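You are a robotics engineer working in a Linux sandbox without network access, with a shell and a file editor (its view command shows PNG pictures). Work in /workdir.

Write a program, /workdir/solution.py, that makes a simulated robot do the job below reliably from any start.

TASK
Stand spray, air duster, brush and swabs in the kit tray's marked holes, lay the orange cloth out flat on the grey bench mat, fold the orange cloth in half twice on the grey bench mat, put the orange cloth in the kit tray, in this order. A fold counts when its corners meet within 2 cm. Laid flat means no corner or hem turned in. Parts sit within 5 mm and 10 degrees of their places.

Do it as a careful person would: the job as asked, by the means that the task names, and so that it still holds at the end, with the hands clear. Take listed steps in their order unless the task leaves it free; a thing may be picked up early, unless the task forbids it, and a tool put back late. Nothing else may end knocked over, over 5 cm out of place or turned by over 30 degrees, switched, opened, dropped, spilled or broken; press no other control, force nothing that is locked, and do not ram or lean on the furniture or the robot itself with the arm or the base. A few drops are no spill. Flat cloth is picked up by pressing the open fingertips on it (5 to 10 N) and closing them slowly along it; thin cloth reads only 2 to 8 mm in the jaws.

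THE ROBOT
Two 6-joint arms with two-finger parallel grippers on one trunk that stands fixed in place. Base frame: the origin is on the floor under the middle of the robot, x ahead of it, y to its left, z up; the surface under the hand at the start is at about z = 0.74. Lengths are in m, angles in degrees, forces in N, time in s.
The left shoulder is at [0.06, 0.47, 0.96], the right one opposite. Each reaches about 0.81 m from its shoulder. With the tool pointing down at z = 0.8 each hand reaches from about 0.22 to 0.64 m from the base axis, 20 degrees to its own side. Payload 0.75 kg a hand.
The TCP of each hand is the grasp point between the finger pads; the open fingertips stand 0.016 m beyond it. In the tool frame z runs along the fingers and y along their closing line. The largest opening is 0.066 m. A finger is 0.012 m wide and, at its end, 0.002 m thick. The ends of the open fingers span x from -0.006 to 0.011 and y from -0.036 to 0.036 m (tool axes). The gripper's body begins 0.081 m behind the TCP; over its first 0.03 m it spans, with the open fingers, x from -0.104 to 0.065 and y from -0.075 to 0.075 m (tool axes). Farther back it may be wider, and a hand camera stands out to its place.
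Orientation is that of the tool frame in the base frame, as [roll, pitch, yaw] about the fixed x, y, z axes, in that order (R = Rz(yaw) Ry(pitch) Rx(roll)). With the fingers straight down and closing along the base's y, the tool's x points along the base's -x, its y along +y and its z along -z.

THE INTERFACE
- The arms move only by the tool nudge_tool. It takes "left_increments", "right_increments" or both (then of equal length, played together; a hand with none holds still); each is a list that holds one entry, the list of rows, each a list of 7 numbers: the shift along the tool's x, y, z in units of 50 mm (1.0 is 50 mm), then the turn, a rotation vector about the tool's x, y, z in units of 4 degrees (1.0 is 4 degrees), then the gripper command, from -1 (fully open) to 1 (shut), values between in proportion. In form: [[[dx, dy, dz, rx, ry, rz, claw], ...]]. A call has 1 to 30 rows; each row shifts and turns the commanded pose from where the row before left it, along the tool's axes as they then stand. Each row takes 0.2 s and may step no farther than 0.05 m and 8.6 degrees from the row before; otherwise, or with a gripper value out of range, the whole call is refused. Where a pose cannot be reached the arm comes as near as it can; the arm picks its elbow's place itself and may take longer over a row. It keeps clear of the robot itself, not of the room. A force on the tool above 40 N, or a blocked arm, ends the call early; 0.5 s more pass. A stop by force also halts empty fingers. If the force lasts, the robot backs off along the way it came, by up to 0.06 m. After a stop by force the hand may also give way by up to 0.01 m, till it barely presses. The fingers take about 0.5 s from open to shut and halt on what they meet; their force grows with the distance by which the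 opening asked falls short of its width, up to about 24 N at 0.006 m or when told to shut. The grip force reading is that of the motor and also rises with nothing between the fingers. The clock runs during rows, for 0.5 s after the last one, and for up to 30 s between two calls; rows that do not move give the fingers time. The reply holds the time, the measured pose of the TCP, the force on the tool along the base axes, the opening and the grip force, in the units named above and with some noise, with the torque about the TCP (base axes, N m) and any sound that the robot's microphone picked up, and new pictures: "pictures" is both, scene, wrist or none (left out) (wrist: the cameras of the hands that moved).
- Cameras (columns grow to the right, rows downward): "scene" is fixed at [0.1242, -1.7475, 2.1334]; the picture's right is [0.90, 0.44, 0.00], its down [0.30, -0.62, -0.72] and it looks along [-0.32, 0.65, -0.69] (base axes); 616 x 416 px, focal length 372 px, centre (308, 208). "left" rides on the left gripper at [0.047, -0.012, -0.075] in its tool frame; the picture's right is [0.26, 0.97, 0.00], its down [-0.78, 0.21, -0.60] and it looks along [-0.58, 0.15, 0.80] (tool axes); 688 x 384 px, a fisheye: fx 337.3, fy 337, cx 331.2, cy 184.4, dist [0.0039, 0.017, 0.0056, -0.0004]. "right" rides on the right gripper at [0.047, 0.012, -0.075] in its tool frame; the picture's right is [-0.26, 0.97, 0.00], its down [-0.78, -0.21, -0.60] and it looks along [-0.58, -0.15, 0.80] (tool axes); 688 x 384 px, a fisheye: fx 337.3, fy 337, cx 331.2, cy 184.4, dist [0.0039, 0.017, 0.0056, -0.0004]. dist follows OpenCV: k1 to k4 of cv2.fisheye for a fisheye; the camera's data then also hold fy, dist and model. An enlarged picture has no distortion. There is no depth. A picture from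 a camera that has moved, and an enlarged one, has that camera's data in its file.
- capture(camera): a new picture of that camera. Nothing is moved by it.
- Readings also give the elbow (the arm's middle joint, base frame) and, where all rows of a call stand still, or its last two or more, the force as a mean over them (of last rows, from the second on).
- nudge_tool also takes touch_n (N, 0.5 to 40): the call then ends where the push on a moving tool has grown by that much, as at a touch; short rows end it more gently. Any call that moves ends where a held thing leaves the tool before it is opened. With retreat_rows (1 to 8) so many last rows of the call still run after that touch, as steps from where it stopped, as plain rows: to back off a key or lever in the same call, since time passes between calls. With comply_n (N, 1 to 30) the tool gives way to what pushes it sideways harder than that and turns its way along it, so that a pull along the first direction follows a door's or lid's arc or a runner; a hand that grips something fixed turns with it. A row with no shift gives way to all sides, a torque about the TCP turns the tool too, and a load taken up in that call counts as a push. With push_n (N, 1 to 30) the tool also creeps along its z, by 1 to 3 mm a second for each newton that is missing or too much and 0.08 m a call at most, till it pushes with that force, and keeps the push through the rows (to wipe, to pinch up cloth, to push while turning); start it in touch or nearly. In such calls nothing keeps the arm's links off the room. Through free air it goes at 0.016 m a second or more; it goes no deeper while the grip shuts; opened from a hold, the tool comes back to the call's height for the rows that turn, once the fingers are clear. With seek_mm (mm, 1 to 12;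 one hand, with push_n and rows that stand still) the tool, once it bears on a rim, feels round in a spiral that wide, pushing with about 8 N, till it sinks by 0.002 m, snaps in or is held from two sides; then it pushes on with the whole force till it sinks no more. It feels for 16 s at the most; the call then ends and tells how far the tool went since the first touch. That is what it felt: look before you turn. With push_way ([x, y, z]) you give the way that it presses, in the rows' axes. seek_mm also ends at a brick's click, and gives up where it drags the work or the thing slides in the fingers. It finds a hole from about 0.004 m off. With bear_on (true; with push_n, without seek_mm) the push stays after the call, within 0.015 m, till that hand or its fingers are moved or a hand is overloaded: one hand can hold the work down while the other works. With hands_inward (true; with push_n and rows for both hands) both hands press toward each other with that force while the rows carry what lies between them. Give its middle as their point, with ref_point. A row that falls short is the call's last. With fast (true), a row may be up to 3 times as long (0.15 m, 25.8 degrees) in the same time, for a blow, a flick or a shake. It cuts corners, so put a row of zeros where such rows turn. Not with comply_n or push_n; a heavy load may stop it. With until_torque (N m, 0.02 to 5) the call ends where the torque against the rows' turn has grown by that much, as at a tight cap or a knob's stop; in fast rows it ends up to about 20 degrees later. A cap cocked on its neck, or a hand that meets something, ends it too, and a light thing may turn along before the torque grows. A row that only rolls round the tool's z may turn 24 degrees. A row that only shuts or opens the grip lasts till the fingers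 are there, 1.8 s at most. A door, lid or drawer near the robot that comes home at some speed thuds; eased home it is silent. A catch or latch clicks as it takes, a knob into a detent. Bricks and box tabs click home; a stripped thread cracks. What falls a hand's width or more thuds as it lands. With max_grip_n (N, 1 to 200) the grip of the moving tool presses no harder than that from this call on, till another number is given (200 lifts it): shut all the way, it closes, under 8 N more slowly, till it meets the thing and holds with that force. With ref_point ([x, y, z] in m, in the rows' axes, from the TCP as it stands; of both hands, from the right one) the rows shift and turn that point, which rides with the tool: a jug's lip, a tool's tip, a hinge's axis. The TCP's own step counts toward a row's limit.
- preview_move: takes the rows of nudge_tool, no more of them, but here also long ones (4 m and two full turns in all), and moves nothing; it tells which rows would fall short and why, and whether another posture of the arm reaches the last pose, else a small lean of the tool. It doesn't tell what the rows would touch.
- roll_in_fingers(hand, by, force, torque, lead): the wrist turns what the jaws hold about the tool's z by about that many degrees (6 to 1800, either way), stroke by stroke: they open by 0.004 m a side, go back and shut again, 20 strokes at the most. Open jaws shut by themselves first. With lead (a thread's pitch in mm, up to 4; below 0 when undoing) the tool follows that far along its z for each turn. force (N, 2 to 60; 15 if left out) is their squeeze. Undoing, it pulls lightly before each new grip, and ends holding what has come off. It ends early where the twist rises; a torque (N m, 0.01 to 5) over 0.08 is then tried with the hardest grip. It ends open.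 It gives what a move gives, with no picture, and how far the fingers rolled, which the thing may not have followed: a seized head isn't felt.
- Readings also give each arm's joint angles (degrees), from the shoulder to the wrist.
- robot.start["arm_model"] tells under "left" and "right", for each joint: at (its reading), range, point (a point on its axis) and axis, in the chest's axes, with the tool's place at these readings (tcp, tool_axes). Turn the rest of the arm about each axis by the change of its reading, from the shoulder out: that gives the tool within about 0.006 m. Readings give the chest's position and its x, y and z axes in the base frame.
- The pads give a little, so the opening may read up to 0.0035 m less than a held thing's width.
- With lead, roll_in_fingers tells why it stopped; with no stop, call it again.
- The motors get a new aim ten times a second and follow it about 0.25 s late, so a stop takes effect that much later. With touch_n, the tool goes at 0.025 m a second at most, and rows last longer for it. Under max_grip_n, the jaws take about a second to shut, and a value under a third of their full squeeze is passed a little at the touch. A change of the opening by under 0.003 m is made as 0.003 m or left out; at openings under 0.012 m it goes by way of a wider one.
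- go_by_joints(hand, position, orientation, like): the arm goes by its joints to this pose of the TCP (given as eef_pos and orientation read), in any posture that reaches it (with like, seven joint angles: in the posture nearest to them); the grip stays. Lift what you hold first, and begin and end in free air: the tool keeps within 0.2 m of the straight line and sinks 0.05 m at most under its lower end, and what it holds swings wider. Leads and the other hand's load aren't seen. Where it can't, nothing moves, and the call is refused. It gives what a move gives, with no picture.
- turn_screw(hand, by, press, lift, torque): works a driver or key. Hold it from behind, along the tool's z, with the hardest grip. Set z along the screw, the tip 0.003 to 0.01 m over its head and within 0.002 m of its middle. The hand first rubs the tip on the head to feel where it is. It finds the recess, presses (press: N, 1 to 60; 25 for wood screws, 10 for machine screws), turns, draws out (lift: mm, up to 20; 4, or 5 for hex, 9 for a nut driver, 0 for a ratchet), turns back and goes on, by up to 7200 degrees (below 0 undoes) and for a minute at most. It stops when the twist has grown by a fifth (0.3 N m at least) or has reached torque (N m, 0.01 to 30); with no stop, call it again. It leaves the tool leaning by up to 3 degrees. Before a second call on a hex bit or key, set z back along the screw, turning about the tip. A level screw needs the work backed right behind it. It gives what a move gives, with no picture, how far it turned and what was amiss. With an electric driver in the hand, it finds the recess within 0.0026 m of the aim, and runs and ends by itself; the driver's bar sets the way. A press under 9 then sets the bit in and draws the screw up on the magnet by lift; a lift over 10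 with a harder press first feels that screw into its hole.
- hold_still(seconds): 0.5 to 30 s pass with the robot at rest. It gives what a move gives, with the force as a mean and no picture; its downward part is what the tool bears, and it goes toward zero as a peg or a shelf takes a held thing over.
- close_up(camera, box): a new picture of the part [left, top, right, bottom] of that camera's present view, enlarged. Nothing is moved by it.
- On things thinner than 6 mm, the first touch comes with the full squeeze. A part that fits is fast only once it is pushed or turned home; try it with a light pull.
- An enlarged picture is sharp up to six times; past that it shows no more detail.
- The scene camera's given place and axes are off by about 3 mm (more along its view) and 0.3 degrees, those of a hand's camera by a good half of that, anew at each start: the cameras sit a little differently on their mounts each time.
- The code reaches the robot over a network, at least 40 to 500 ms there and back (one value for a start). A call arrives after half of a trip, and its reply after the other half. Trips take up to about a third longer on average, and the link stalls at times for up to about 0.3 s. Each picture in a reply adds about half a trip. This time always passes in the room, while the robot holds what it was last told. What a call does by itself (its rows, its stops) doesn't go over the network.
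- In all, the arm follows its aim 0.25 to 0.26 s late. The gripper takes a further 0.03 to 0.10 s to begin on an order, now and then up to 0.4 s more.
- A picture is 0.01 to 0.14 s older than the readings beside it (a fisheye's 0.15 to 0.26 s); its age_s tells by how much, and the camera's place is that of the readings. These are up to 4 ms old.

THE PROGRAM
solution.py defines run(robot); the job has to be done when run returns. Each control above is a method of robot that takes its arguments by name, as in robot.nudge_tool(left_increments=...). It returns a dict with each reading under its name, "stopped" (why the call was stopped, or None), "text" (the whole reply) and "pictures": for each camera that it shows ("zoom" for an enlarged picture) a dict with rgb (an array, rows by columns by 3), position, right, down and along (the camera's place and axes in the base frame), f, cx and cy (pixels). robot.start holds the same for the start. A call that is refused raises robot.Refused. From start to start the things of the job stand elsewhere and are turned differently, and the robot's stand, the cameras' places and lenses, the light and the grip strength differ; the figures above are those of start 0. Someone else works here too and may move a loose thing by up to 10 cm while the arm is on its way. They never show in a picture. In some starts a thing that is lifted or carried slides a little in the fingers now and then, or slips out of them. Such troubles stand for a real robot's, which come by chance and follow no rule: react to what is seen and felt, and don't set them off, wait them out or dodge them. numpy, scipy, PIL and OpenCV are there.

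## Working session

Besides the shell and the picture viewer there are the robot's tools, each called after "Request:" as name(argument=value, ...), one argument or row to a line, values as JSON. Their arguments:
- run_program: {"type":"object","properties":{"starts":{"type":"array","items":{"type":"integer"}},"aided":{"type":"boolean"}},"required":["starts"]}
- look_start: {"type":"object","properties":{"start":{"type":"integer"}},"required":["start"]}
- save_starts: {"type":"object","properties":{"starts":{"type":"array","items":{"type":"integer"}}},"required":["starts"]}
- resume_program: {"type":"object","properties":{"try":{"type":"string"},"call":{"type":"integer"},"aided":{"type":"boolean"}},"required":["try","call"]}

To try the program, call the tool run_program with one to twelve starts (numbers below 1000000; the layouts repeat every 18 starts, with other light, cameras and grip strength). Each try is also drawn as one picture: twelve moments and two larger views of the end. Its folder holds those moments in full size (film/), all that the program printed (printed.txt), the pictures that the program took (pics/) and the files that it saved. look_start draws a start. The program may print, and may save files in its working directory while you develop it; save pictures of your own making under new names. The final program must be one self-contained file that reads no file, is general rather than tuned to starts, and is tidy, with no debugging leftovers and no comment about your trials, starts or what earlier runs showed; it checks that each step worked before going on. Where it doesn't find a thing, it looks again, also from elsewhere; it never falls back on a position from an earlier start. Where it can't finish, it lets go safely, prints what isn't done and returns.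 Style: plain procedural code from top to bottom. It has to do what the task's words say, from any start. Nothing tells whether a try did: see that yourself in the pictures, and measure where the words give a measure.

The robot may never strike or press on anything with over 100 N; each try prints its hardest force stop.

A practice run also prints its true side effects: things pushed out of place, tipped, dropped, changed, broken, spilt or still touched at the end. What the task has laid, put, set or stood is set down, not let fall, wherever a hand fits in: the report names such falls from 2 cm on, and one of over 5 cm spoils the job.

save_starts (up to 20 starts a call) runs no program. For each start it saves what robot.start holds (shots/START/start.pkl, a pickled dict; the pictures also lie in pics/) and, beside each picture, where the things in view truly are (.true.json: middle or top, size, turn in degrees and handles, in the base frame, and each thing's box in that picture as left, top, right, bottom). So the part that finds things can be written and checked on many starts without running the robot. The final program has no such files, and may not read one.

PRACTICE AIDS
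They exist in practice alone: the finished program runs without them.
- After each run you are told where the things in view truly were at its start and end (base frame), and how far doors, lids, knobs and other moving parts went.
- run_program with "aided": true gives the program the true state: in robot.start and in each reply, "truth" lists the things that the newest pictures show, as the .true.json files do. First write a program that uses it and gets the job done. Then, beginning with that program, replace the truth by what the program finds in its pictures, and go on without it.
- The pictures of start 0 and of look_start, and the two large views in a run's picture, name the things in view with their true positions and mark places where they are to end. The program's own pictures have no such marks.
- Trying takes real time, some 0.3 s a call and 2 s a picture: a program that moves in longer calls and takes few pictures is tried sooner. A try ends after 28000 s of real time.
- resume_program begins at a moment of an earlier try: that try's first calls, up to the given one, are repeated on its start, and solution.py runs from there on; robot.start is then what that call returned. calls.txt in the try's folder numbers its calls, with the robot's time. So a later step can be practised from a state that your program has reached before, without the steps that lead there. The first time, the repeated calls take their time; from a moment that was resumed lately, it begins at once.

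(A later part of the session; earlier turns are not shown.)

```bash
cd /workdir; cat dev/src/p65_pinch.py; cat dev/src/p80*.py
```

```text
# ---------------------------------------------------------------- handling cloth
# Here a hand's place is that of its fingertips, with the tool's axes.

FINGERTIP = np.array([0.0035, 0, TIP])
WRIST_POINTS = box_points((-0.03, 0.03), (-0.03, 0.03), (-0.23, -0.11))[::3]
ABOVE_ALL = 0.90
PINCH = 0.045


def tip(hand):
    position, axes = pose(hand)
    return position + axes @ FINGERTIP


def tip_pose(point, axes):
    return np.asarray(point, float) - axes @ FINGERTIP, axes


def leaning(hand, point, axes):
    """The pose with the fingertips at a point and the tool leant toward the shoulder no more than reach asks."""
    hinge = np.cross(unit(at_height(point - SHOULDER[hand], 0)), UP)
    options = []
    for lean in np.radians(sorted(range(-30, 76, 2), key=lambda angle: abs(angle - 0.1))):
        goal = tip_pose(point, turn(hinge * lean) @ axes)
        options.append((ease(hand, *goal), goal))
        if options[-1][0] > 2:
            break
    return max(options, key=lambda option: option[0])[1]


def glide(paths, step=0.035, rest=0):
    """Takes the fingertips of one hand or both through lists of places, leaning the tools as reach asks."""
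    last = {hand: (tip(hand), pose(hand)[1]) for hand in paths}
    poses = {hand: [] for hand in paths}
    for goals in zip(*paths.values()):
        goals = {hand: (np.asarray(point, float), axes) for hand, (point, axes) in zip(paths, goals)}
        count = 1 + int(max(max(norm(point - last[hand][0]) / (1.9 * step),
                                norm(tool_angles(hand, axes) - tool_angles(hand, last[hand][1])) / 14)
                            for hand, (point, axes) in goals.items()))
        for hand, goal in goals.items():
            poses[hand] += [leaning(hand, *each) for each in between(hand, last[hand], goal, np.arange(1, count + 1) / count)]
        last = goals
    for _ in range(4):
        stopped = move(poses, step, rest)
        if not stopped:
            return
        # Cloth that shifts in the jaws ends a call, though it may well be held still.
        if "left the tool" not in stopped:
            break
        done = np.argmin(sum(norm([position - pose(hand)[0] for position, _ in path]) for hand, path in poses.items()))
        poses = {hand: path[done:] for hand, path in poses.items()}
    raise Missed(stopped)


def hands_gap(left, right):
    clouds = [swept(np.vstack([hand_points(0.03)[::2], WRIST_POINTS]), [each])[0] for each in (left, right)]
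    return norm(clouds[0][:, None] - clouds[1]).min()


def watching(hand, centre, distance):
    """A place from which the hand's camera has a point in the middle of what the fingers leave free."""
    hinge = np.cross(unit(at_height(centre - SHOULDER[hand], 0) - [0.1, 0, 0]), UP)
    for lean in range(14, 50, 2):
        axes = turn(hinge * np.radians(lean)) @ tool(-10 * SIDE[hand])
        position = centre - axes @ (CAMERA + [0.03, 0, distance])
        if ease(hand, position, axes) > 3:
            break
    return position + axes @ FINGERTIP, axes


def watch(centre, distance, hands=HANDS):
    """Pictures of a place on the bench from above."""
    paths = {}
    for hand in hands:
        world.jaws[hand] = OPEN
        paths[hand] = [(at_height(tip(hand), max(tip(hand)[2], ABOVE_ALL)), pose(hand)[1]),
                       watching(hand, at_height(centre, TABLE) + [0, 0.045 * SIDE[hand], 0], distance)]
    glide(paths, 0.045, rest=2)
    return [look(hand, OVERVIEW) for hand in hands]


def see_cloth(centre, layers=1, distance=0.47):
    """The cloth's silhouette; where it isn't wholly in view, the hands look from elsewhere too."""
    views = []
    for places in (STOCK_LOOKS, SURVEY[1:5], SECOND_SURVEY):
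        DEV.tag = "layers%d" % layers  #DEV
        views += watch(centre, distance)
        DEV.tag = ""  #DEV
        shape = silhouette(views, TABLE + 0.004 * layers)
        if shape is None:
            views += look_round(places)
            shape = silhouette(views, TABLE + 0.004 * layers)
        if shape is not None:
            report(shape)  #DEV
            if shape.whole or places is SECOND_SURVEY:
                return shape
            centre, distance = shape.middle, 0.5
    raise Failed("the orange cloth was not found")


def bear_down(hands, newtons):
    """Lowers the fingertips until they press with about this force."""
    for _ in range(12):
        rows = {}
        for hand in hands:
            short = newtons - force(hand)[2]
            if short > 0.2 * newtons:
                position, axes = world.command[hand]
                way = UP + 0.5 * unit(at_height(position - SHOULDER[hand], 0)) * (short > 2.5 and force(hand)[2] > 2.5)
                rows[hand] = [(position - way * min(0.004, short * 0.0006), axes, world.jaws[hand])]
        if not rows:
            return
        send(rows)


def hover(goals, z):
    """Brings the fingertips to just over their places, from straight above."""
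    paths = {}
    for hand, (point, axes) in goals.items():
        level = max(tip(hand)[2], z + 0.02) if norm((tip(hand) - point)[:2]) < 0.07 else ABOVE_ALL
        paths[hand] = [(at_height(tip(hand), max(tip(hand)[2], level)), pose(hand)[1]),
                       (at_height(point, min(level, ABOVE_ALL)), axes), (at_height(point, min(level, z + 0.05)), axes)]
    glide(paths, 0.04)
    poses = {hand: tip_pose(at_height(point, z), axes) for hand, (point, axes) in goals.items()}
    stopped = move({hand: [(position + 0.008 * UP, axes)] for hand, (position, axes) in poses.items()}, 0.02)
    if stopped or move({hand: [(position + (position - pose(hand)[0]) * [1, 1, 0], axes)]
                        for hand, (position, axes) in poses.items()}, 0.02):
        raise Missed("the way down to the cloth is blocked")


def shut(hands, push, drift=np.zeros(3)):
    """Shuts the jaws slowly while they press on the cloth; the tool drifts by this much for each metre that they close."""
    for _ in range(4):
        bear_down(hands, push)
        width = max(opening(hand) for hand in hands)
        widths = [*np.arange(width - 0.005, 0.011, -0.005), 0.0]
        if not send({hand: [(world.command[hand][0] + drift * max(width - max(each, 0.012), 0), world.command[hand][1], each)
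                            for each in widths] for hand in hands}):
            return


def holds_cloth(hand):
    return 0.0012 < opening(hand) < 0.03


def pinch(goals, width=PINCH, push=9, layers=1):
    """Pinches up the cloth at the given places and lifts it a little."""
    for more in range(3):
        for hand in goals:
            world.jaws[hand] = min(width + 0.007 * more, OPEN)
        hover(goals, TABLE + 0.006 * layers)
        bear_down(goals, push + 2 * more)
        log("down", [(hand, (tip(hand) - at_height(goals[hand][0], TABLE)) * 1000, force(hand)[2]) for hand in goals])  #DEV
        shut(goals, push + 2 * more)
        glide({hand: [(tip(hand) + 0.025 * UP, axes)] for hand, (_, axes) in goals.items()}, 0.012)
        log("pinched", [opening(hand) for hand in goals])  #DEV
        goals = {hand: goal for hand, goal in goals.items() if not holds_cloth(hand)}
        if not goals:
            return
    raise Missed("the cloth could not be pinched")


def unpinch(hands, width=0.035):
    """Opens the jaws gently and lifts them off the cloth."""
    for hand in hands:
        world.jaws[hand] = max(opening(hand), 0.008)
    set_jaws({hand: width for hand in hands}, rows=round(width / 0.007))
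    glide({hand: [(tip(hand) + 0.06 * UP, pose(hand)[1])] for hand in hands}, 0.015)


def drop_cloth():
    """Lowers whatever cloth is still held as far as there is room, and lets go of it."""
    for hand in HANDS:
        if world.jaws[hand] == 0:
            for drop in np.arange(tip(hand)[2] - TABLE - 0.03, 0, -0.02):
                goal = leaning(hand, tip(hand) - drop * UP, pose(hand)[1])
                if ease(hand, *goal) > 0 and route_margin(hand, [pose(hand), goal], hand_points(OPEN), None) > -0.01:
                    move({hand: [goal]}, 0.02)
                    break
    set_jaws({hand: max(world.jaws[hand], PINCH) for hand in HANDS}, rows=3)


def feasible(hand, poses, width):
    """Whether a hand with this opening can take these poses, clear of everything but the cloth."""
    return (min(ease(hand, position + lift * UP, axes) for position, axes in poses for lift in (0, 0.02)) > 3
            and room(swept(np.vstack([hand_points(width), WRIST_POINTS]), poses)).min() > 0.012)


def pinches(hand, shape, point, hem):
    """Ways to pinch the cloth close to a point of its outline, the best first: those that close across the hem."""
    near = level_grid(point[:2] - 0.06, point[:2] + 0.06, TABLE, CELL).reshape(-1, 3)
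    found = []
    for yaw in np.arange(-165, 166, 15) - 45 * SIDE[hand]:
        half = heading(yaw + 90) * PINCH / 2
        fits = near[np.minimum(depth_in(shape, near + half), depth_in(shape, near - half)) > 0.009]
        if not len(fits):
            continue
        centre = fits[np.argmin(norm(fits - point))]
        for pitch in (0, 10, -10, 20, -20, 30, 40):
            goal = tip_pose(centre, tool(yaw, pitch))
            if feasible(hand, [goal], PINCH + 0.01):
                cost = (norm(centre - point) + 0.025 * (heading(yaw + 90) @ unit(hem)) ** 2 + 0.0001 * abs(pitch - 5)
                        + 0.00008 * max(0, abs(yaw + 45 * SIDE[hand]) - 60))
                found.append(Bag(cost=cost, point=centre, yaw=yaw, axes=goal[1], tips=(centre + half, centre - half)))
                break
    return sorted(found, key=lambda each: each.cost)


def carry_cloth(frame, way, holds, step=0.03, rest=0):
    """Takes both hands along a frame's x, one to each side. A row of the way: x, z, half their span, and pitch."""
    glide({hand: [(to_base(frame, (x, SIDE[hand] * half, z)),
                   turn(UP * frame[2]) @ turn((0, -np.radians(pitch), 0)) @ holds[hand])
                  for x, z, half, pitch in way] for hand in HANDS}, step, rest)
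    log("carried", [opening(hand) for hand in HANDS], truth_now())  #DEV


# ---------------------------------------------------------------- the job

def fold_cloth(shape):
    """Lays the cloth out and folds it twice, beginning anew where a fold isn't true. Returns its silhouette."""
    for _ in range(6):
        world.done = len(ITEMS)
        shape = lay_out(shape)
        world.done += 1
        log("FLAT")  #DEV
        try:
            shape = fold_first(shape)
            if folded_once(shape):
                log("FOLDED1")  #DEV
                shape = fold_second(shape)
                if on_mat(shape) and folded_twice(shape):
                    log("FOLDED2")  #DEV
                    world.done += 1
                    return shape
        except Missed as trouble:
            log("MISSED", trouble)  #DEV
            drop_cloth()
            shape = see_cloth(work_centre())
    raise Failed("the orange cloth could not be folded")


def put_cloth_away():
    world.heap = []
    park(*HANDS)
    shape = draw_into_tray(fold_cloth(see_cloth(work_centre())), heading(225))
    log("END", shape is not None and in_tray(shape), shape is not None and folded_twice(shape))  #DEV
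    world.done += 1


def let_go_of_all():
    for hand in list(world.held):
        put_down(hand)
        world.jaws[hand] = OPEN
        move({hand: [pose(hand)]}, rest=3)
    drop_cloth()


def run(robot):
    robot = Spy(robot)  #DEV
    begin(robot)
    steps = ["stand the %s in its hole" % name for name in ITEMS]
    steps += ["lay the cloth out flat", "fold it twice", "put it in the kit tray"]
    try:
        take_stock(calibrate())
        log('calibrated', world.debug, world.mat, world.tray); pickle.dump((world.error, world.mat, world.tray, world.cast), open('cal.pkl', 'wb'))  #DEV
        for name in ITEMS:
            stand_item(name)
            world.done += 1
        log('ITEMS DONE')  #DEV
        put_cloth_away()
    except (Failed, robot.Refused) as trouble:
        log('FAILED', trouble)  #DEV
        print("Stopped because %s. Not done: %s." % (trouble, "; ".join(steps[world.done:])))
        let_go_of_all()
    park(*HANDS)
```

```bash
cd /workdir; cat dev/src/p60_outline.py; cat dev/src/p20_move.py; cat dev/src/p10_base.py
```

```text
# ---------------------------------------------------------------- seeing the cloth

CLOTH = 0.315
CELL = 0.002
OVERVIEW = (40, 0, 630, 60)


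def silhouette(views, z):
    """The cloth's outline at a height, anticlockwise and a cell apart, with how far inside it each cell is; or None."""
    reach = np.add(MAT_HALF, 0.1)
    grid = level_grid(world.mat[:2] - reach, world.mat[:2] + reach, z, CELL)
    votes, seen = cloth_votes(views, grid)
    mask = cv2.morphologyEx((votes > 0.7).astype(np.uint8), cv2.MORPH_OPEN, np.ones((3, 3)))
    contours = cv2.findContours(mask, cv2.RETR_EXTERNAL, cv2.CHAIN_APPROX_NONE)[0]
    contour = max(contours, key=cv2.contourArea, default=None)
    if contour is None or cv2.contourArea(contour) * CELL ** 2 < 0.002:
        return None
    mask = cv2.drawContours(np.zeros_like(mask), [contour], -1, 1, -1)
    points = gaussian_filter1d(grid[contour[:, 0, 1], contour[:, 0, 0]], 0.8, axis=0, mode="wrap")
    if np.cross(points, np.roll(points, -1, 0))[:, 2].sum() < 0:
        points = points[::-1]
    lengths = np.cumsum(norm(points - np.roll(points, 1, 0)))
    outline = np.column_stack([np.interp(np.arange(0, lengths[-1], CELL), lengths, part, period=lengths[-1])
                               for part in (*points.T[:2], np.full(len(points), TABLE))])
    return Bag(outline=outline, origin=grid[0, 0], depth=cv2.distanceTransform(mask, cv2.DIST_L2, 5) * CELL,
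               middle=at_height(grid[mask > 0].mean(0), TABLE), cover=mask.sum() * (CELL / CLOTH) ** 2,
               whole=seen[cv2.dilate(mask, np.ones((7, 7))) > 0].all(), z=z)


def depth_in(shape, points):
    return sample(shape.depth, (points - shape.origin)[..., 1::-1] / CELL)


def bends(shape, arm):
    """By how many degrees the outline turns left at each point, between stretches of this length."""
    ahead, behind = (np.roll(shape.outline, -way * round(arm / CELL), 0) - shape.outline for way in (1, -1))
    return np.degrees(np.arctan2(np.cross(ahead, behind)[:, 2], -(ahead * behind).sum(1)))


def squareness(shape):
    """How much each point of the outline is like a corner of the cloth lying flat, from 0 to 1."""
    return np.exp(-sum(((bends(shape, arm) - angle) / 30) ** 2 for arm, angle in ((0.014, 80), (0.04, 87))))


def likely_hems(shape):
    """Stretches of the outline that may be hems, the likeliest first: their two ends and their length."""
    bend, square, count = bends(shape, 0.018), squareness(shape), len(shape.outline)
    tips = np.flatnonzero((bend > 40) & (bend == maximum_filter1d(bend, 21, mode="wrap")))
    stretches = [(first, last, 0.0) for first, last in permutations(tips, 2)]
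    stretches += [(tip - back, tip - back + 100, 0.03) for tip in tips for back in (0, 100)]
    hems = []
    for first, last, doubt in stretches:
        ends = np.array([first, last]) % count
        chord, arc = norm(np.subtract(*shape.outline[ends])), (last - first) % count * CELL
        if 0.1 < chord < CLOTH + 0.03 and arc < CLOTH + 0.07:
            score = chord - 0.7 * (arc - chord) - 3 * max(chord - CLOTH - 0.008, 0) + 0.03 * square[ends].sum() - doubt
            hems.append(Bag(score=score, ends=shape.outline[ends], length=min(arc + 0.015, CLOTH)))
    return sorted(hems, key=lambda hem: -hem.score)


def four_corners(shape):
    """The outline as a quadrangle, from the near right corner on: corners, sides, and how it departs from them."""
    angle = (cv2.minAreaRect(shape.outline[:, :2].astype(np.float32))[2] + 45) % 90 - 45
    indices = [np.argmax(shape.outline @ heading(angle + way)) for way in (225, 315, 45, 135)]
    corners = shape.outline[indices]
    sides = np.roll(corners, -1, 0) - corners
    bulges = [np.cross(np.roll(shape.outline, -first, 0)[:(last - first) % len(shape.outline) + 1] - corner, unit(side))[:, 2]
              for first, last, corner, side in zip(indices, np.roll(indices, -1), corners, sides)]
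    return Bag(corners=corners, turned=angle, sides=norm(sides), diagonals=norm(corners[:2] - corners[2:]),
               bends=maximum_filter1d(bends(shape, 0.016), 5, mode="wrap")[indices],
               dent=-min(map(min, bulges)), bulge=max(map(max, bulges)))


# ---------------------------------------------------------------- moving

def reading(hand):
    axes = Rotation.from_euler("xyz", world.reply[hand + "_orientation"], degrees=True).as_matrix()
    return np.array(world.reply[hand + "_eef_pos"], float), axes


def pose(hand):
    return true_pose(hand, *reading(hand))


def opening(hand):
    return world.reply[hand + "_width"]


def force(hand):
    return np.array(world.reply.get(hand + "_mean force", world.reply[hand + "_wrist_force"]), float)


def claw(width):
    return float(np.clip(1 - 2 * width / OPEN, -1, 1))


def send(rows, **options):
    """Plays rows of (position, axes, opening) in motor terms. Returns why it stopped, or None."""
    for first in range(0, len(next(iter(rows.values()))), 30):
        increments = {}
        for hand, poses in rows.items():
            steps = []
            for position, axes, width in poses[first:first + 30]:
                last_position, last_axes = world.command[hand]
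                shift = last_axes.T @ (position - last_position) / 0.05
                twist = Rotation.from_matrix(last_axes.T @ axes).as_rotvec(degrees=True) / 4
                steps.append([*map(float, shift), *map(float, twist), claw(width)])
                world.command[hand], world.jaws[hand] = (position, axes), width
            increments[hand + "_increments"] = [steps]
        world.reply = world.robot.nudge_tool(**increments, **options)
        stopped = world.reply["stopped"]
        if stopped or "out of reach" in world.reply["text"]:
            for hand in rows:
                world.command[hand] = reading(hand)
                if not stopped:
                    recommand(hand, *reading(hand))
            return stopped or "out of reach"
    return None


def recommand(hand, position, axes):
    """Makes the commanded pose known again by asking for a pose close by as a whole."""
    try:
        world.reply = world.robot.go_by_joints(
            hand=hand, position=position.tolist(), like=list(world.reply[hand + "_joint angles"]),
            orientation=Rotation.from_matrix(axes).as_euler("xyz", degrees=True).tolist())
        world.command[hand] = reading(hand) if world.reply["stopped"] else (position, axes)
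    except world.robot.Refused:
        world.command[hand] = reading(hand)


def move(paths, step=0.035, rest=0, **options):
    """Takes one hand or both through lists of true poses, leg by leg together, in straight lines."""
    rows = {hand: [] for hand in paths}
    last = dict(world.command)
    for leg in range(max(len(path) for path in paths.values())):
        goals = {hand: path[min(leg, len(path) - 1)] for hand, path in paths.items()}
        goals = {hand: motor_pose(hand, np.asarray(goal[0], float), goal[1]) for hand, goal in goals.items()}
        count = 1
        for hand, goal in goals.items():
            yaw, pitch, roll = abs(tool_angles(hand, goal[1]) - tool_angles(hand, last[hand][1]))
            count = max(count, int(np.ceil(norm(goal[0] - last[hand][0]) / step)),
                        int(np.ceil((np.hypot(yaw, pitch) + roll) / min(8.0, 3 + 150 * step))))
        for hand, goal in goals.items():
            rows[hand] += [(*row, world.jaws[hand])
                           for row in between(hand, last[hand], goal, np.arange(1, count + 1) / count)]
        last.update(goals)
    return send({hand: poses + poses[-1:] * rest for hand, poses in rows.items()}, **options)


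def settle(goals, within=0.001, tries=4):
    """Takes up the joints' friction until the hands are at their goals."""
    for _ in range(tries):
        rows = {}
        for hand, (position, axes) in goals.items():
            wanted, now = motor_pose(hand, np.asarray(position, float), axes), reading(hand)
            shift, twist = wanted[0] - now[0], turn_between(now[1], wanted[1])
            if norm(shift) > within or norm(twist) > 10 * within:
                shift *= min(1, 0.02 / norm(shift))
                twist *= min(1, 0.05 / max(norm(twist), 1e-9))
                position, axes = world.command[hand]
                rows[hand] = [(position + shift, turn(twist) @ axes, world.jaws[hand])]
        if not rows or send(rows):
            return


def press(hand, newtons, widths, **options):
    """Presses straight down while the jaws go through these openings. Call rise() afterwards."""
    down = [float(part) for part in pose(hand)[1].T @ -UP]
    stopped = send({hand: [(*world.command[hand], width) for width in widths]}, push_n=newtons, push_way=down, **options)
    if not stopped:
        world.command[hand] = reading(hand)[0] - 0.002 * newtons * UP, world.command[hand][1]
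    return stopped


def rise(hand, goal, step=0.015):
    """Moves off after pressing, which leaves the commanded pose unknown, and makes it known again."""
    stopped = move({hand: [goal]}, step)
    position, axes = motor_pose(hand, *goal)
    if not stopped and norm(position - reading(hand)[0]) < 0.04:
        recommand(hand, position, axes)
    return stopped


def set_jaws(widths, rows=1, rest=0, **options):
    """Opens or shuts the jaws of one hand or both over some rows."""
    return send({hand: [(*world.command[hand], value) for value in
                        [*np.linspace(world.jaws[hand], width, rows + 1)[1:], *[width] * rest]]
                 for hand, width in widths.items()}, **options)


"""Stands four cleaning things in the kit tray, spreads the cloth, folds it twice and stows it.

The arms' readings are first calibrated against the mat's edges and the tray's holes; all
places below are in that corrected base frame.
"""
from itertools import combinations, permutations, product
from types import SimpleNamespace as Bag

import cv2
import numpy as np
from scipy.ndimage import gaussian_filter1d, maximum_filter1d
from scipy.optimize import least_squares
from scipy.spatial.transform import Rotation

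# ---------------------------------------------------------------- dimensions (m)

HANDS = ("left", "right")
SIDE = {"left": 1, "right": -1}
OTHER = {"left": "right", "right": "left"}
SHOULDER = {hand: np.array([0.06, 0.47 * SIDE[hand], 0.96]) for hand in HANDS}
UPPER_ARM, FOREARM, HAND_LENGTH = 0.3059, 0.300, 0.1997
JOINT_RANGE = np.array([(-175, 175), (-182, -8.8), (-9, 166), (-175, 175), (-105, 126), (-175, 175)])
TIP = 0.016
OPEN = 0.066
UP = np.array([0.0, 0.0, 1.0])
DOWN = np.diag([-1.0, 1.0, -1.0])

TABLE = 0.74
MAT_HALF = (0.3411, 0.3718)
TRAY_HALF = (0.155, 0.111)
RACK_TOP = TABLE + 0.0344
RACK_X = (0.072, 0.1517)
RACK_HALF_WIDTH = 0.1075
TRAY_FLOOR = TABLE + 0.004
BASIN_X, BASIN_HALF = -0.04, (0.11, 0.106)
HOLE_X = 0.1163
HOLES = {"spray": (0.0787, 0.0161), "air duster": (0.0228, 0.0196),
         "brush": (-0.0314, 0.0095), "swabs": (-0.0795, 0.0130)}
PLATFORM_FRONT, PLATFORM_Z = 0.185, (0.79, 0.848)

# Each item is a cylinder with a coloured band and a cap; its colour goes up to "dyed", and it is
# gripped at "grip" over its foot.
ITEMS = {"spray": Bag(radius=0.0153, band=(0.0135, 0.0689), dyed=0.068, cap=0.009, height=0.110, grip=0.060),
         "air duster": Bag(radius=0.0188, band=(0.0055, 0.0912), dyed=0.091, cap=0.012, height=0.124, grip=0.074),
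         "brush": Bag(radius=0.0088, band=(0.0005, 0.0649), dyed=0.064, cap=0.009, height=0.097, grip=0.059),
         "swabs": Bag(radius=0.0122, band=(0.007, 0.0649), dyed=0.086, cap=0.013, height=0.086, grip=0.062)}

# Colours: direction in the plane of blueness and greenness, how narrow it is, and the least strength.
COLOURS = {"spray": (-1, 2.5, 0.15), "air duster": (200, 4.0, 0.15), "brush": (88, 2.0, 0.33),
           "swabs": (287, 2.0, 0.11), "cloth": (177, 2.2, 0.22)}
# Close to, an item also mirrors the cloth, so its colour is taken less narrowly.
HELD_COLOURS = {"spray": (-1, 1.2, 0.15), "air duster": (200, 4.0, 0.15), "brush": (98, 0.7, 0.33),
                "swabs": (275, 0.7, 0.14)}

# Spread of an arm's reading errors: six joint zeros, the shift and lean of its foot, and the
# shift and turn of its camera on the mount.
ERROR_SPREAD = np.r_[np.radians([0.8, 0.8, 0.8, 3, 3, 3]), [0.012] * 3, [0.006] * 2,
                     [0.0018] * 3, [0.003] * 3]
JOINT_PLAY = np.radians(0.07)

world = Bag()


class Failed(Exception):
    """A step of the job can't be done."""


class Missed(Failed):
    """One go at a step came to nothing; after a new look it can be tried again."""


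# ---------------------------------------------------------------- geometry

def unit(vector):
    vector = np.asarray(vector, float)
    return vector / np.maximum(np.linalg.norm(vector, axis=-1, keepdims=True), 1e-12)


def norm(vector):
    return np.linalg.norm(vector, axis=-1)


def turn(rotation_vector):
    return cv2.Rodrigues(np.array(rotation_vector, float))[0]


def turn_between(first, second):
    """Rotation vector, in base axes, that takes one orientation to the other."""
    return Rotation.from_matrix(second @ first.T).as_rotvec()


def tilt_to(axis):
    """The least rotation that takes the vertical to an axis."""
    return turn(unit(np.cross(UP, axis)) * np.arccos(np.clip(axis[2], -1, 1)))


def heading(degrees):
    return np.array([np.cos(np.radians(degrees)), np.sin(np.radians(degrees)), 0.0])


def bearing(vector):
    return np.degrees(np.arctan2(vector[1], vector[0]))


def at_height(point, z):
    return np.array([point[0], point[1], z])


def tool(yaw=0.0, pitch=0.0, roll=0.0):
    """Fingers down, the camera looking toward yaw; pitch swings the tips that way, roll to its left."""
    return Rotation.from_euler("xyz", [roll, -pitch, yaw], degrees=True).as_matrix() @ DOWN


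def tool_angles(hand, axes):
    """Yaw, pitch and roll of the tool, the yaw within the range of the hand's wrist."""
    roll, pitch, yaw = Rotation.from_matrix(axes @ DOWN).as_euler("xyz", degrees=True)
    middle = -45 * SIDE[hand]
    return np.array([(yaw - middle + 180) % 360 - 180 + middle, -pitch, roll])


def between(hand, first, second, shares):
    """Poses on the straight way from one pose to another."""
    start, end = tool_angles(hand, first[1]), tool_angles(hand, second[1])
    return [(first[0] + share * (second[0] - first[0]), tool(*(start + share * (end - start)))) for share in shares]


def to_base(frame, points):
    """Points given in a frame (x, y, turn about the vertical), in base coordinates."""
    return np.asarray(points, float) @ turn(UP * frame[2]).T + [frame[0], frame[1], 0]


def to_frame(frame, points):
    return (np.asarray(points, float) - [frame[0], frame[1], 0]) @ turn(UP * frame[2])


# ---------------------------------------------------------------- the arms' kinematics

def posture(hand, position, axes):
    """Joint angles, joint axes and points on them that bring the tool to a pose, elbow up."""
    shoulder = SHOULDER[hand]
    wrist = position - HAND_LENGTH * axes[:, 2]
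    span = wrist - shoulder
    reach = norm(span)
    out = unit(at_height(span, 0))
    across = np.array([-out[1], out[0], 0])
    bend = (UPPER_ARM ** 2 + reach ** 2 - FOREARM ** 2) / (2 * UPPER_ARM * reach)
    rise = np.arctan2(span[2], span @ out) + np.arccos(np.clip(bend, -1, 1))
    elbow = shoulder + UPPER_ARM * (np.cos(rise) * out + np.sin(rise) * UP)
    forearm = unit(wrist - elbow)
    hinge = unit(np.cross(forearm, axes[:, 2]))
    angles = np.degrees([
        np.arctan2(out[1], out[0]), -rise, rise - np.arctan2(forearm[2], forearm @ out),
        np.arctan2(np.cross(across, hinge) @ forearm, across @ hinge),
        np.arccos(np.clip(forearm @ axes[:, 2], -1, 1)),
        np.arctan2(np.cross(hinge, axes[:, 1]) @ axes[:, 2], hinge @ axes[:, 1])])
    return Bag(angles=angles, reach=reach, elbow=elbow, wrist=wrist,
               axes=np.array([UP, across, across, forearm, hinge, axes[:, 2]]),
               points=np.array([shoulder, shoulder, elbow, wrist, wrist, wrist]))


def correction(hand, arm, play=0.0):
    """Rotation and shift that take what is read in a posture to where it truly is."""
    error = world.error[hand]
    rotation = turn([error[9], error[10], 0])
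    shift = SHOULDER[hand] - rotation @ SHOULDER[hand] + error[6:9]
    for axis, point, angle in zip(arm.axes, arm.points, error[:6] + play):
        step = turn(axis * angle)
        shift = shift + rotation @ (point - step @ point)
        rotation = rotation @ step
    return rotation, shift


def true_pose(hand, position, axes):
    rotation, shift = correction(hand, posture(hand, position, axes))
    return rotation @ position + shift, rotation @ axes


def motor_pose(hand, position, axes):
    """The pose to ask for so that the tool truly gets to this one."""
    asked = position, axes
    for _ in range(3):
        rotation, shift = correction(hand, posture(hand, *asked))
        asked = rotation.T @ (position - shift), rotation.T @ axes
    return asked


def ease(hand, position, axes):
    """How far a pose is from the arm's limits, in degrees of joint travel; below 0 it is out of reach."""
    arm = posture(hand, np.asarray(position, float), axes)
    if arm.reach > UPPER_ARM + FOREARM:
        return -20 - 1000 * (arm.reach - UPPER_ARM - FOREARM)
    room = np.minimum(arm.angles - JOINT_RANGE[:, 0], JOINT_RANGE[:, 1] - arm.angles)
    return min(room[1], (room[[0, 3, 4, 5]] - 6).min(), (arm.angles[2] - 20) / 2, arm.angles[4] - 15)
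```

```bash
cd /workdir; cat dev/devtools.py; cat dev/r_fold2.py; cat dev/e20.py
```

```text
# ================================================================ DEV TOOLS
import os, pickle, time
np.set_printoptions(suppress=True, linewidth=200, precision=4)
DEV = Bag(cap=8, log=None, truth={}, calls=0, scene=None, looks=[], start=None)


def log(*items):
    if DEV.log is None:
        DEV.log = open('log.txt', 'w')
    now = getattr(world, 'reply', {}).get('time_s', 0)
    print('[%d %.0f]' % (DEV.calls, now), *[np.round(x, 4).tolist() if isinstance(x, np.ndarray) else round(float(x), 4) if isinstance(x, (float, np.floating)) else x for x in items], file=DEV.log, flush=True)


class Spy:
    def __init__(self, robot):
        self.inner, self.start, self.Refused = robot, robot.start, robot.Refused
        self.note(robot.start)
        if 'truth' in robot.start and 'kit tray' not in DEV.truth:
            self.note(robot.capture(camera='scene'))
        DEV.start = int(os.getcwd().rsplit('start', 1)[1].split('_')[0]) if 'start' in os.getcwd() else -1
        DEV.scene = robot.start.get('pictures', {}).get('scene')
        if DEV.scene is None:
            DEV.scene = robot.capture(camera='scene')['pictures']['scene']

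    def note(self, reply):
        for thing in reply.get('truth', []):
            DEV.truth['basin' if thing['name'] == 'kit tray' and 'top' in thing else thing['name']] = thing

    def __getattr__(self, name):
        def call(**kw):
            reply = getattr(self.inner, name)(**kw)
            DEV.calls += 1
            self.note(reply)
            if reply.get('stopped'):
                log('STOP', reply['stopped'])
            if name in ('nudge_tool', 'go_by_joints'):
                extra = [l for l in reply['text'].split('\n') if not l.startswith(('left_', 'right_', 'time_s', 'chest', 'stopped', 'truth', 'stops so far')) and 'joints allow' not in l]
                if extra: log('TEXT', ' | '.join(extra)[:400])
            if name == 'close_up':
                picture = reply['pictures']['zoom']
                state = {k: getattr(world, k, None) for k in ('error', 'mat', 'tray', 'filled', 'cast', 'places', 'held')}
                os.makedirs('looks', exist_ok=True)
                with open('looks/%04d_%s.pkl' % (DEV.calls, kw['camera']), 'wb') as f:
                    pickle.dump(dict(camera=kw['camera'], picture={k: v for k, v in picture.items() if k != 'rgb'},
                                     png=cv2.imencode('.png', np.asarray(picture['rgb'])[..., ::-1], [cv2.IMWRITE_PNG_COMPRESSION, 1])[1],
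                                     reply={k: v for k, v in world.reply.items() if k not in ('pictures', 'text', 'truth')},
                                     state=state, truth=dict(DEV.truth), tag=getattr(DEV, 'tag', '')), f)
            return reply
        return call


def gauge():
    if not hasattr(DEV, 'gauge') or getattr(DEV, 'offline', False):
        DEV.gauge = (world.tray[0], world.tray[1], world.mat[2]), at_height(DEV.truth['kit tray']['centre'], 0) - [0, 0.0012, 0]
    return DEV.gauge


def mine(points):
    """True base-frame points in my calibrated frame."""
    return to_base(gauge()[0], np.asarray(points, float) - gauge()[1])


def theirs(points):
    return to_frame(gauge()[0], points) + gauge()[1]


def film(centre=(0.42, 0.0, 0.88), half=0.28, tag=''):
    s = DEV.scene
    d = np.array(centre) - s['position']; z = d @ s['along']
    u, v = s['cx'] + s['f'] * (d @ s['right']) / z, s['cy'] + s['f'] * (d @ s['down']) / z
    w = s['f'] * half / z
    DEV.tag = tag
    world.robot.close_up(camera='scene', box=[float(max(0, u - w * 1.48)), float(max(0, v - w)), float(min(616, u + w * 1.48)), float(min(416, v + w))])
    DEV.tag = ''
    t = DEV.truth.get('orange cloth')
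    if t and world.tray is not None:
        log(tag, 'cloth', np.round(mine(t['own_corners']), 3), t['lies_open'], t['top_z'])


def cached_calibration():
    name = '/workdir/dev/cache/%d.pkl' % DEV.start
    if os.path.exists(name):
        world.error, world.mat, world.tray, world.cast = pickle.load(open(name, 'rb'))
        return None
    views = calibrate()
    log('calibrated', world.debug, world.mat, world.tray)
    pickle.dump((world.error, world.mat, world.tray, world.cast), open('cal.pkl', 'wb'))
    return views


def resumed(robot):
    begin(Spy(robot))
    cached_calibration()
    for hand in HANDS:
        world.jaws[hand] = opening(hand) if opening(hand) > 0.012 else 0.0
        recommand(hand, *reading(hand))


def truth_now():
    t = DEV.truth.get('orange cloth')
    return (np.round(mine(t['own_corners']) * 1000).astype(int).tolist(), t['lies_open'], t['top_z']) if t else None


def report(shape):
    if shape is None: return log('REPORT none')
    q = four_corners(shape); t = DEV.truth.get('orange cloth'); mm = lambda v: np.round(np.asarray(v) * 1000).astype(int).tolist()
    log('SEEN cover %.2f' % shape.cover, 'mid', mm(shape.middle[:2]), 'sides', mm(q.sides), 'diag', mm(q.diagonals), 'bends', q.bends.round().astype(int), 'dent', mm(q.dent), 'bulge', mm(q.bulge), 'turn %.0f' % q.turned, '' if shape.whole else 'PART')
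    if t:
        c = mine(t['own_corners'])
        log('  TRUE', t['lies_open'], 'top', t['top_z'], 'sides', mm(norm((c - np.roll(c, -1, 0))[:, :2])), 'diag', mm(norm((c[:2] - c[2:])[:, :2])), mm(c), 'SPREAD %d' % mm(norm(c[:, None, :2] - c[:, :2]).max()) if t['lies_open'] < 0.36 else '')


def stock():
    world.filled = set(ITEMS)
    world.places = {name: (hole_point(name, TRAY_FLOOR), UP) for name in ITEMS}
def run(robot):
    resumed(robot)
    stock()
    try:
        shape = see_cloth((0.42, 0.06), 2)
        shape = fold_second(shape)
        log('folded_twice', folded_twice(shape))
    except Failed as e:
        print('FAILED', e); log('FAILED', e)
def withdraw(hands, width=0.035):
    for hand in hands:
        world.jaws[hand] = max(opening(hand), 0.008)
    set_jaws({hand: width for hand in hands}, rows=round(width / 0.007))
    glide({hand: [(tip(hand) - 0.05 * pose(hand)[1][:, 2] + 0.005 * UP, pose(hand)[1])] for hand in hands}, 0.015)


def run(robot):
    resumed(robot)
    stock()
    shape = see_cloth((0.42, 0.06), 2)
    corners = four_corners(shape).corners
    along = unit(corners[1:3].sum(0) - corners[::3].sum(0))
    across = np.cross(UP, along)
    closed = on_outline(shape, corners[:2].mean(0), -across) + 0.002 * along
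    opened = on_outline(shape, corners[2:].mean(0), across) + 0.002 * along
    holds = {hand: tool(90 * SIDE[hand], -pitch) for hand, pitch in zip(HANDS, (14, 8))}
    axes = {hand: turn(UP * np.radians(bearing(along))) @ holds[hand] for hand in HANDS}
    world.jaws['left'] = OPEN
    glide({'left': [(at_height(opened + 0.06 * across, 0.93), pose('left')[1]), (at_height(opened + 0.06 * across, 0.87), axes['left'])]}, 0.04, rest=2)
    pinch({'right': (closed + 0.015 * across, axes['right'])}, 0.05, layers=2)
    glide({'right': [(at_height(closed + 0.02 * across, TABLE + 0.06), axes['right']), (at_height(closed + 0.03 * across, TABLE + 0.105), axes['right'])]}, 0.012)
    settle({'right': tip_pose(at_height(closed + 0.035 * across, TABLE + 0.105), axes['right'])}, 0.003)
    look('left', WIDE)
    log('after lift', tip('right'), truth_now())
    point = closed + 0.118 * across
    glide({'left': [(at_height(point + 0.03 * across, TABLE + 0.05), axes['left'])]}, 0.02, rest=2)
    look('left', WIDE)
    glide({'left': [(at_height(point, TABLE + 0.016), axes['left'])]}, 0.012, rest=2)
    settle({'left': tip_pose(at_height(point, TABLE + 0.016), axes['left'])})
    log('left at', (tip('left') - point) * 1000, force('left'), hands_gap(pose('left'), pose('right')), truth_now())
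    look('left', WIDE)
    set_jaws({'left': 0.012}, rows=9); set_jaws({'left': 0}, rest=2)
    log('left', opening('left'), opening('right'), truth_now())
    look('left', WIDE)
    points = {'left': point, 'right': point - 0.128 * across}
    here = (*(points["left"] + points["right"])[:2] / 2, np.radians(bearing(along)))
    half = 0.064
    carry_cloth(here, [(0, 0.86, half, 0), (0, 0.92, half, 0)], holds, 0.025)
    there = (0.48, max(0.04, tray_side() + 0.2), 0.0)
    carry_cloth(there, [(0.085, 0.92, half, 10)], holds, rest=3)
    look('left', WIDE)
    film((0.55, there[1], 0.85), 0.15, tag="hang2")
    carry_cloth(there, [(0.05, 0.885, half, 15), (-0.055, 0.795, half, 18), (-0.10, 0.772, half, 18)], holds, 0.025)
    look('left', WIDE)
    withdraw(HANDS)
    shape = see_cloth((0.45, there[1]), 3, 0.34)
    park('left')
    world.jaws['right'] = 0.05
    ax = tool(0, 8)
    hover({'right': (shape.middle, ax)}, TABLE + 0.026)
    bear_down(['right'], 3)
    log('stroke', tip('right'), force('right'), truth_now())
    for k in range(5):
        position, axes = true_pose('right', *world.command['right'])
        move({'right': [(position + [-0.009, 0, 0], axes)]}, 0.01)
        look('right', NEAR)
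        log('stroke', tip('right'), force('right'), truth_now())
    glide({'right': [(tip('right') + 0.06 * UP, ax)]}, 0.02)
    see_cloth((0.43, there[1]), 3, 0.34)
```

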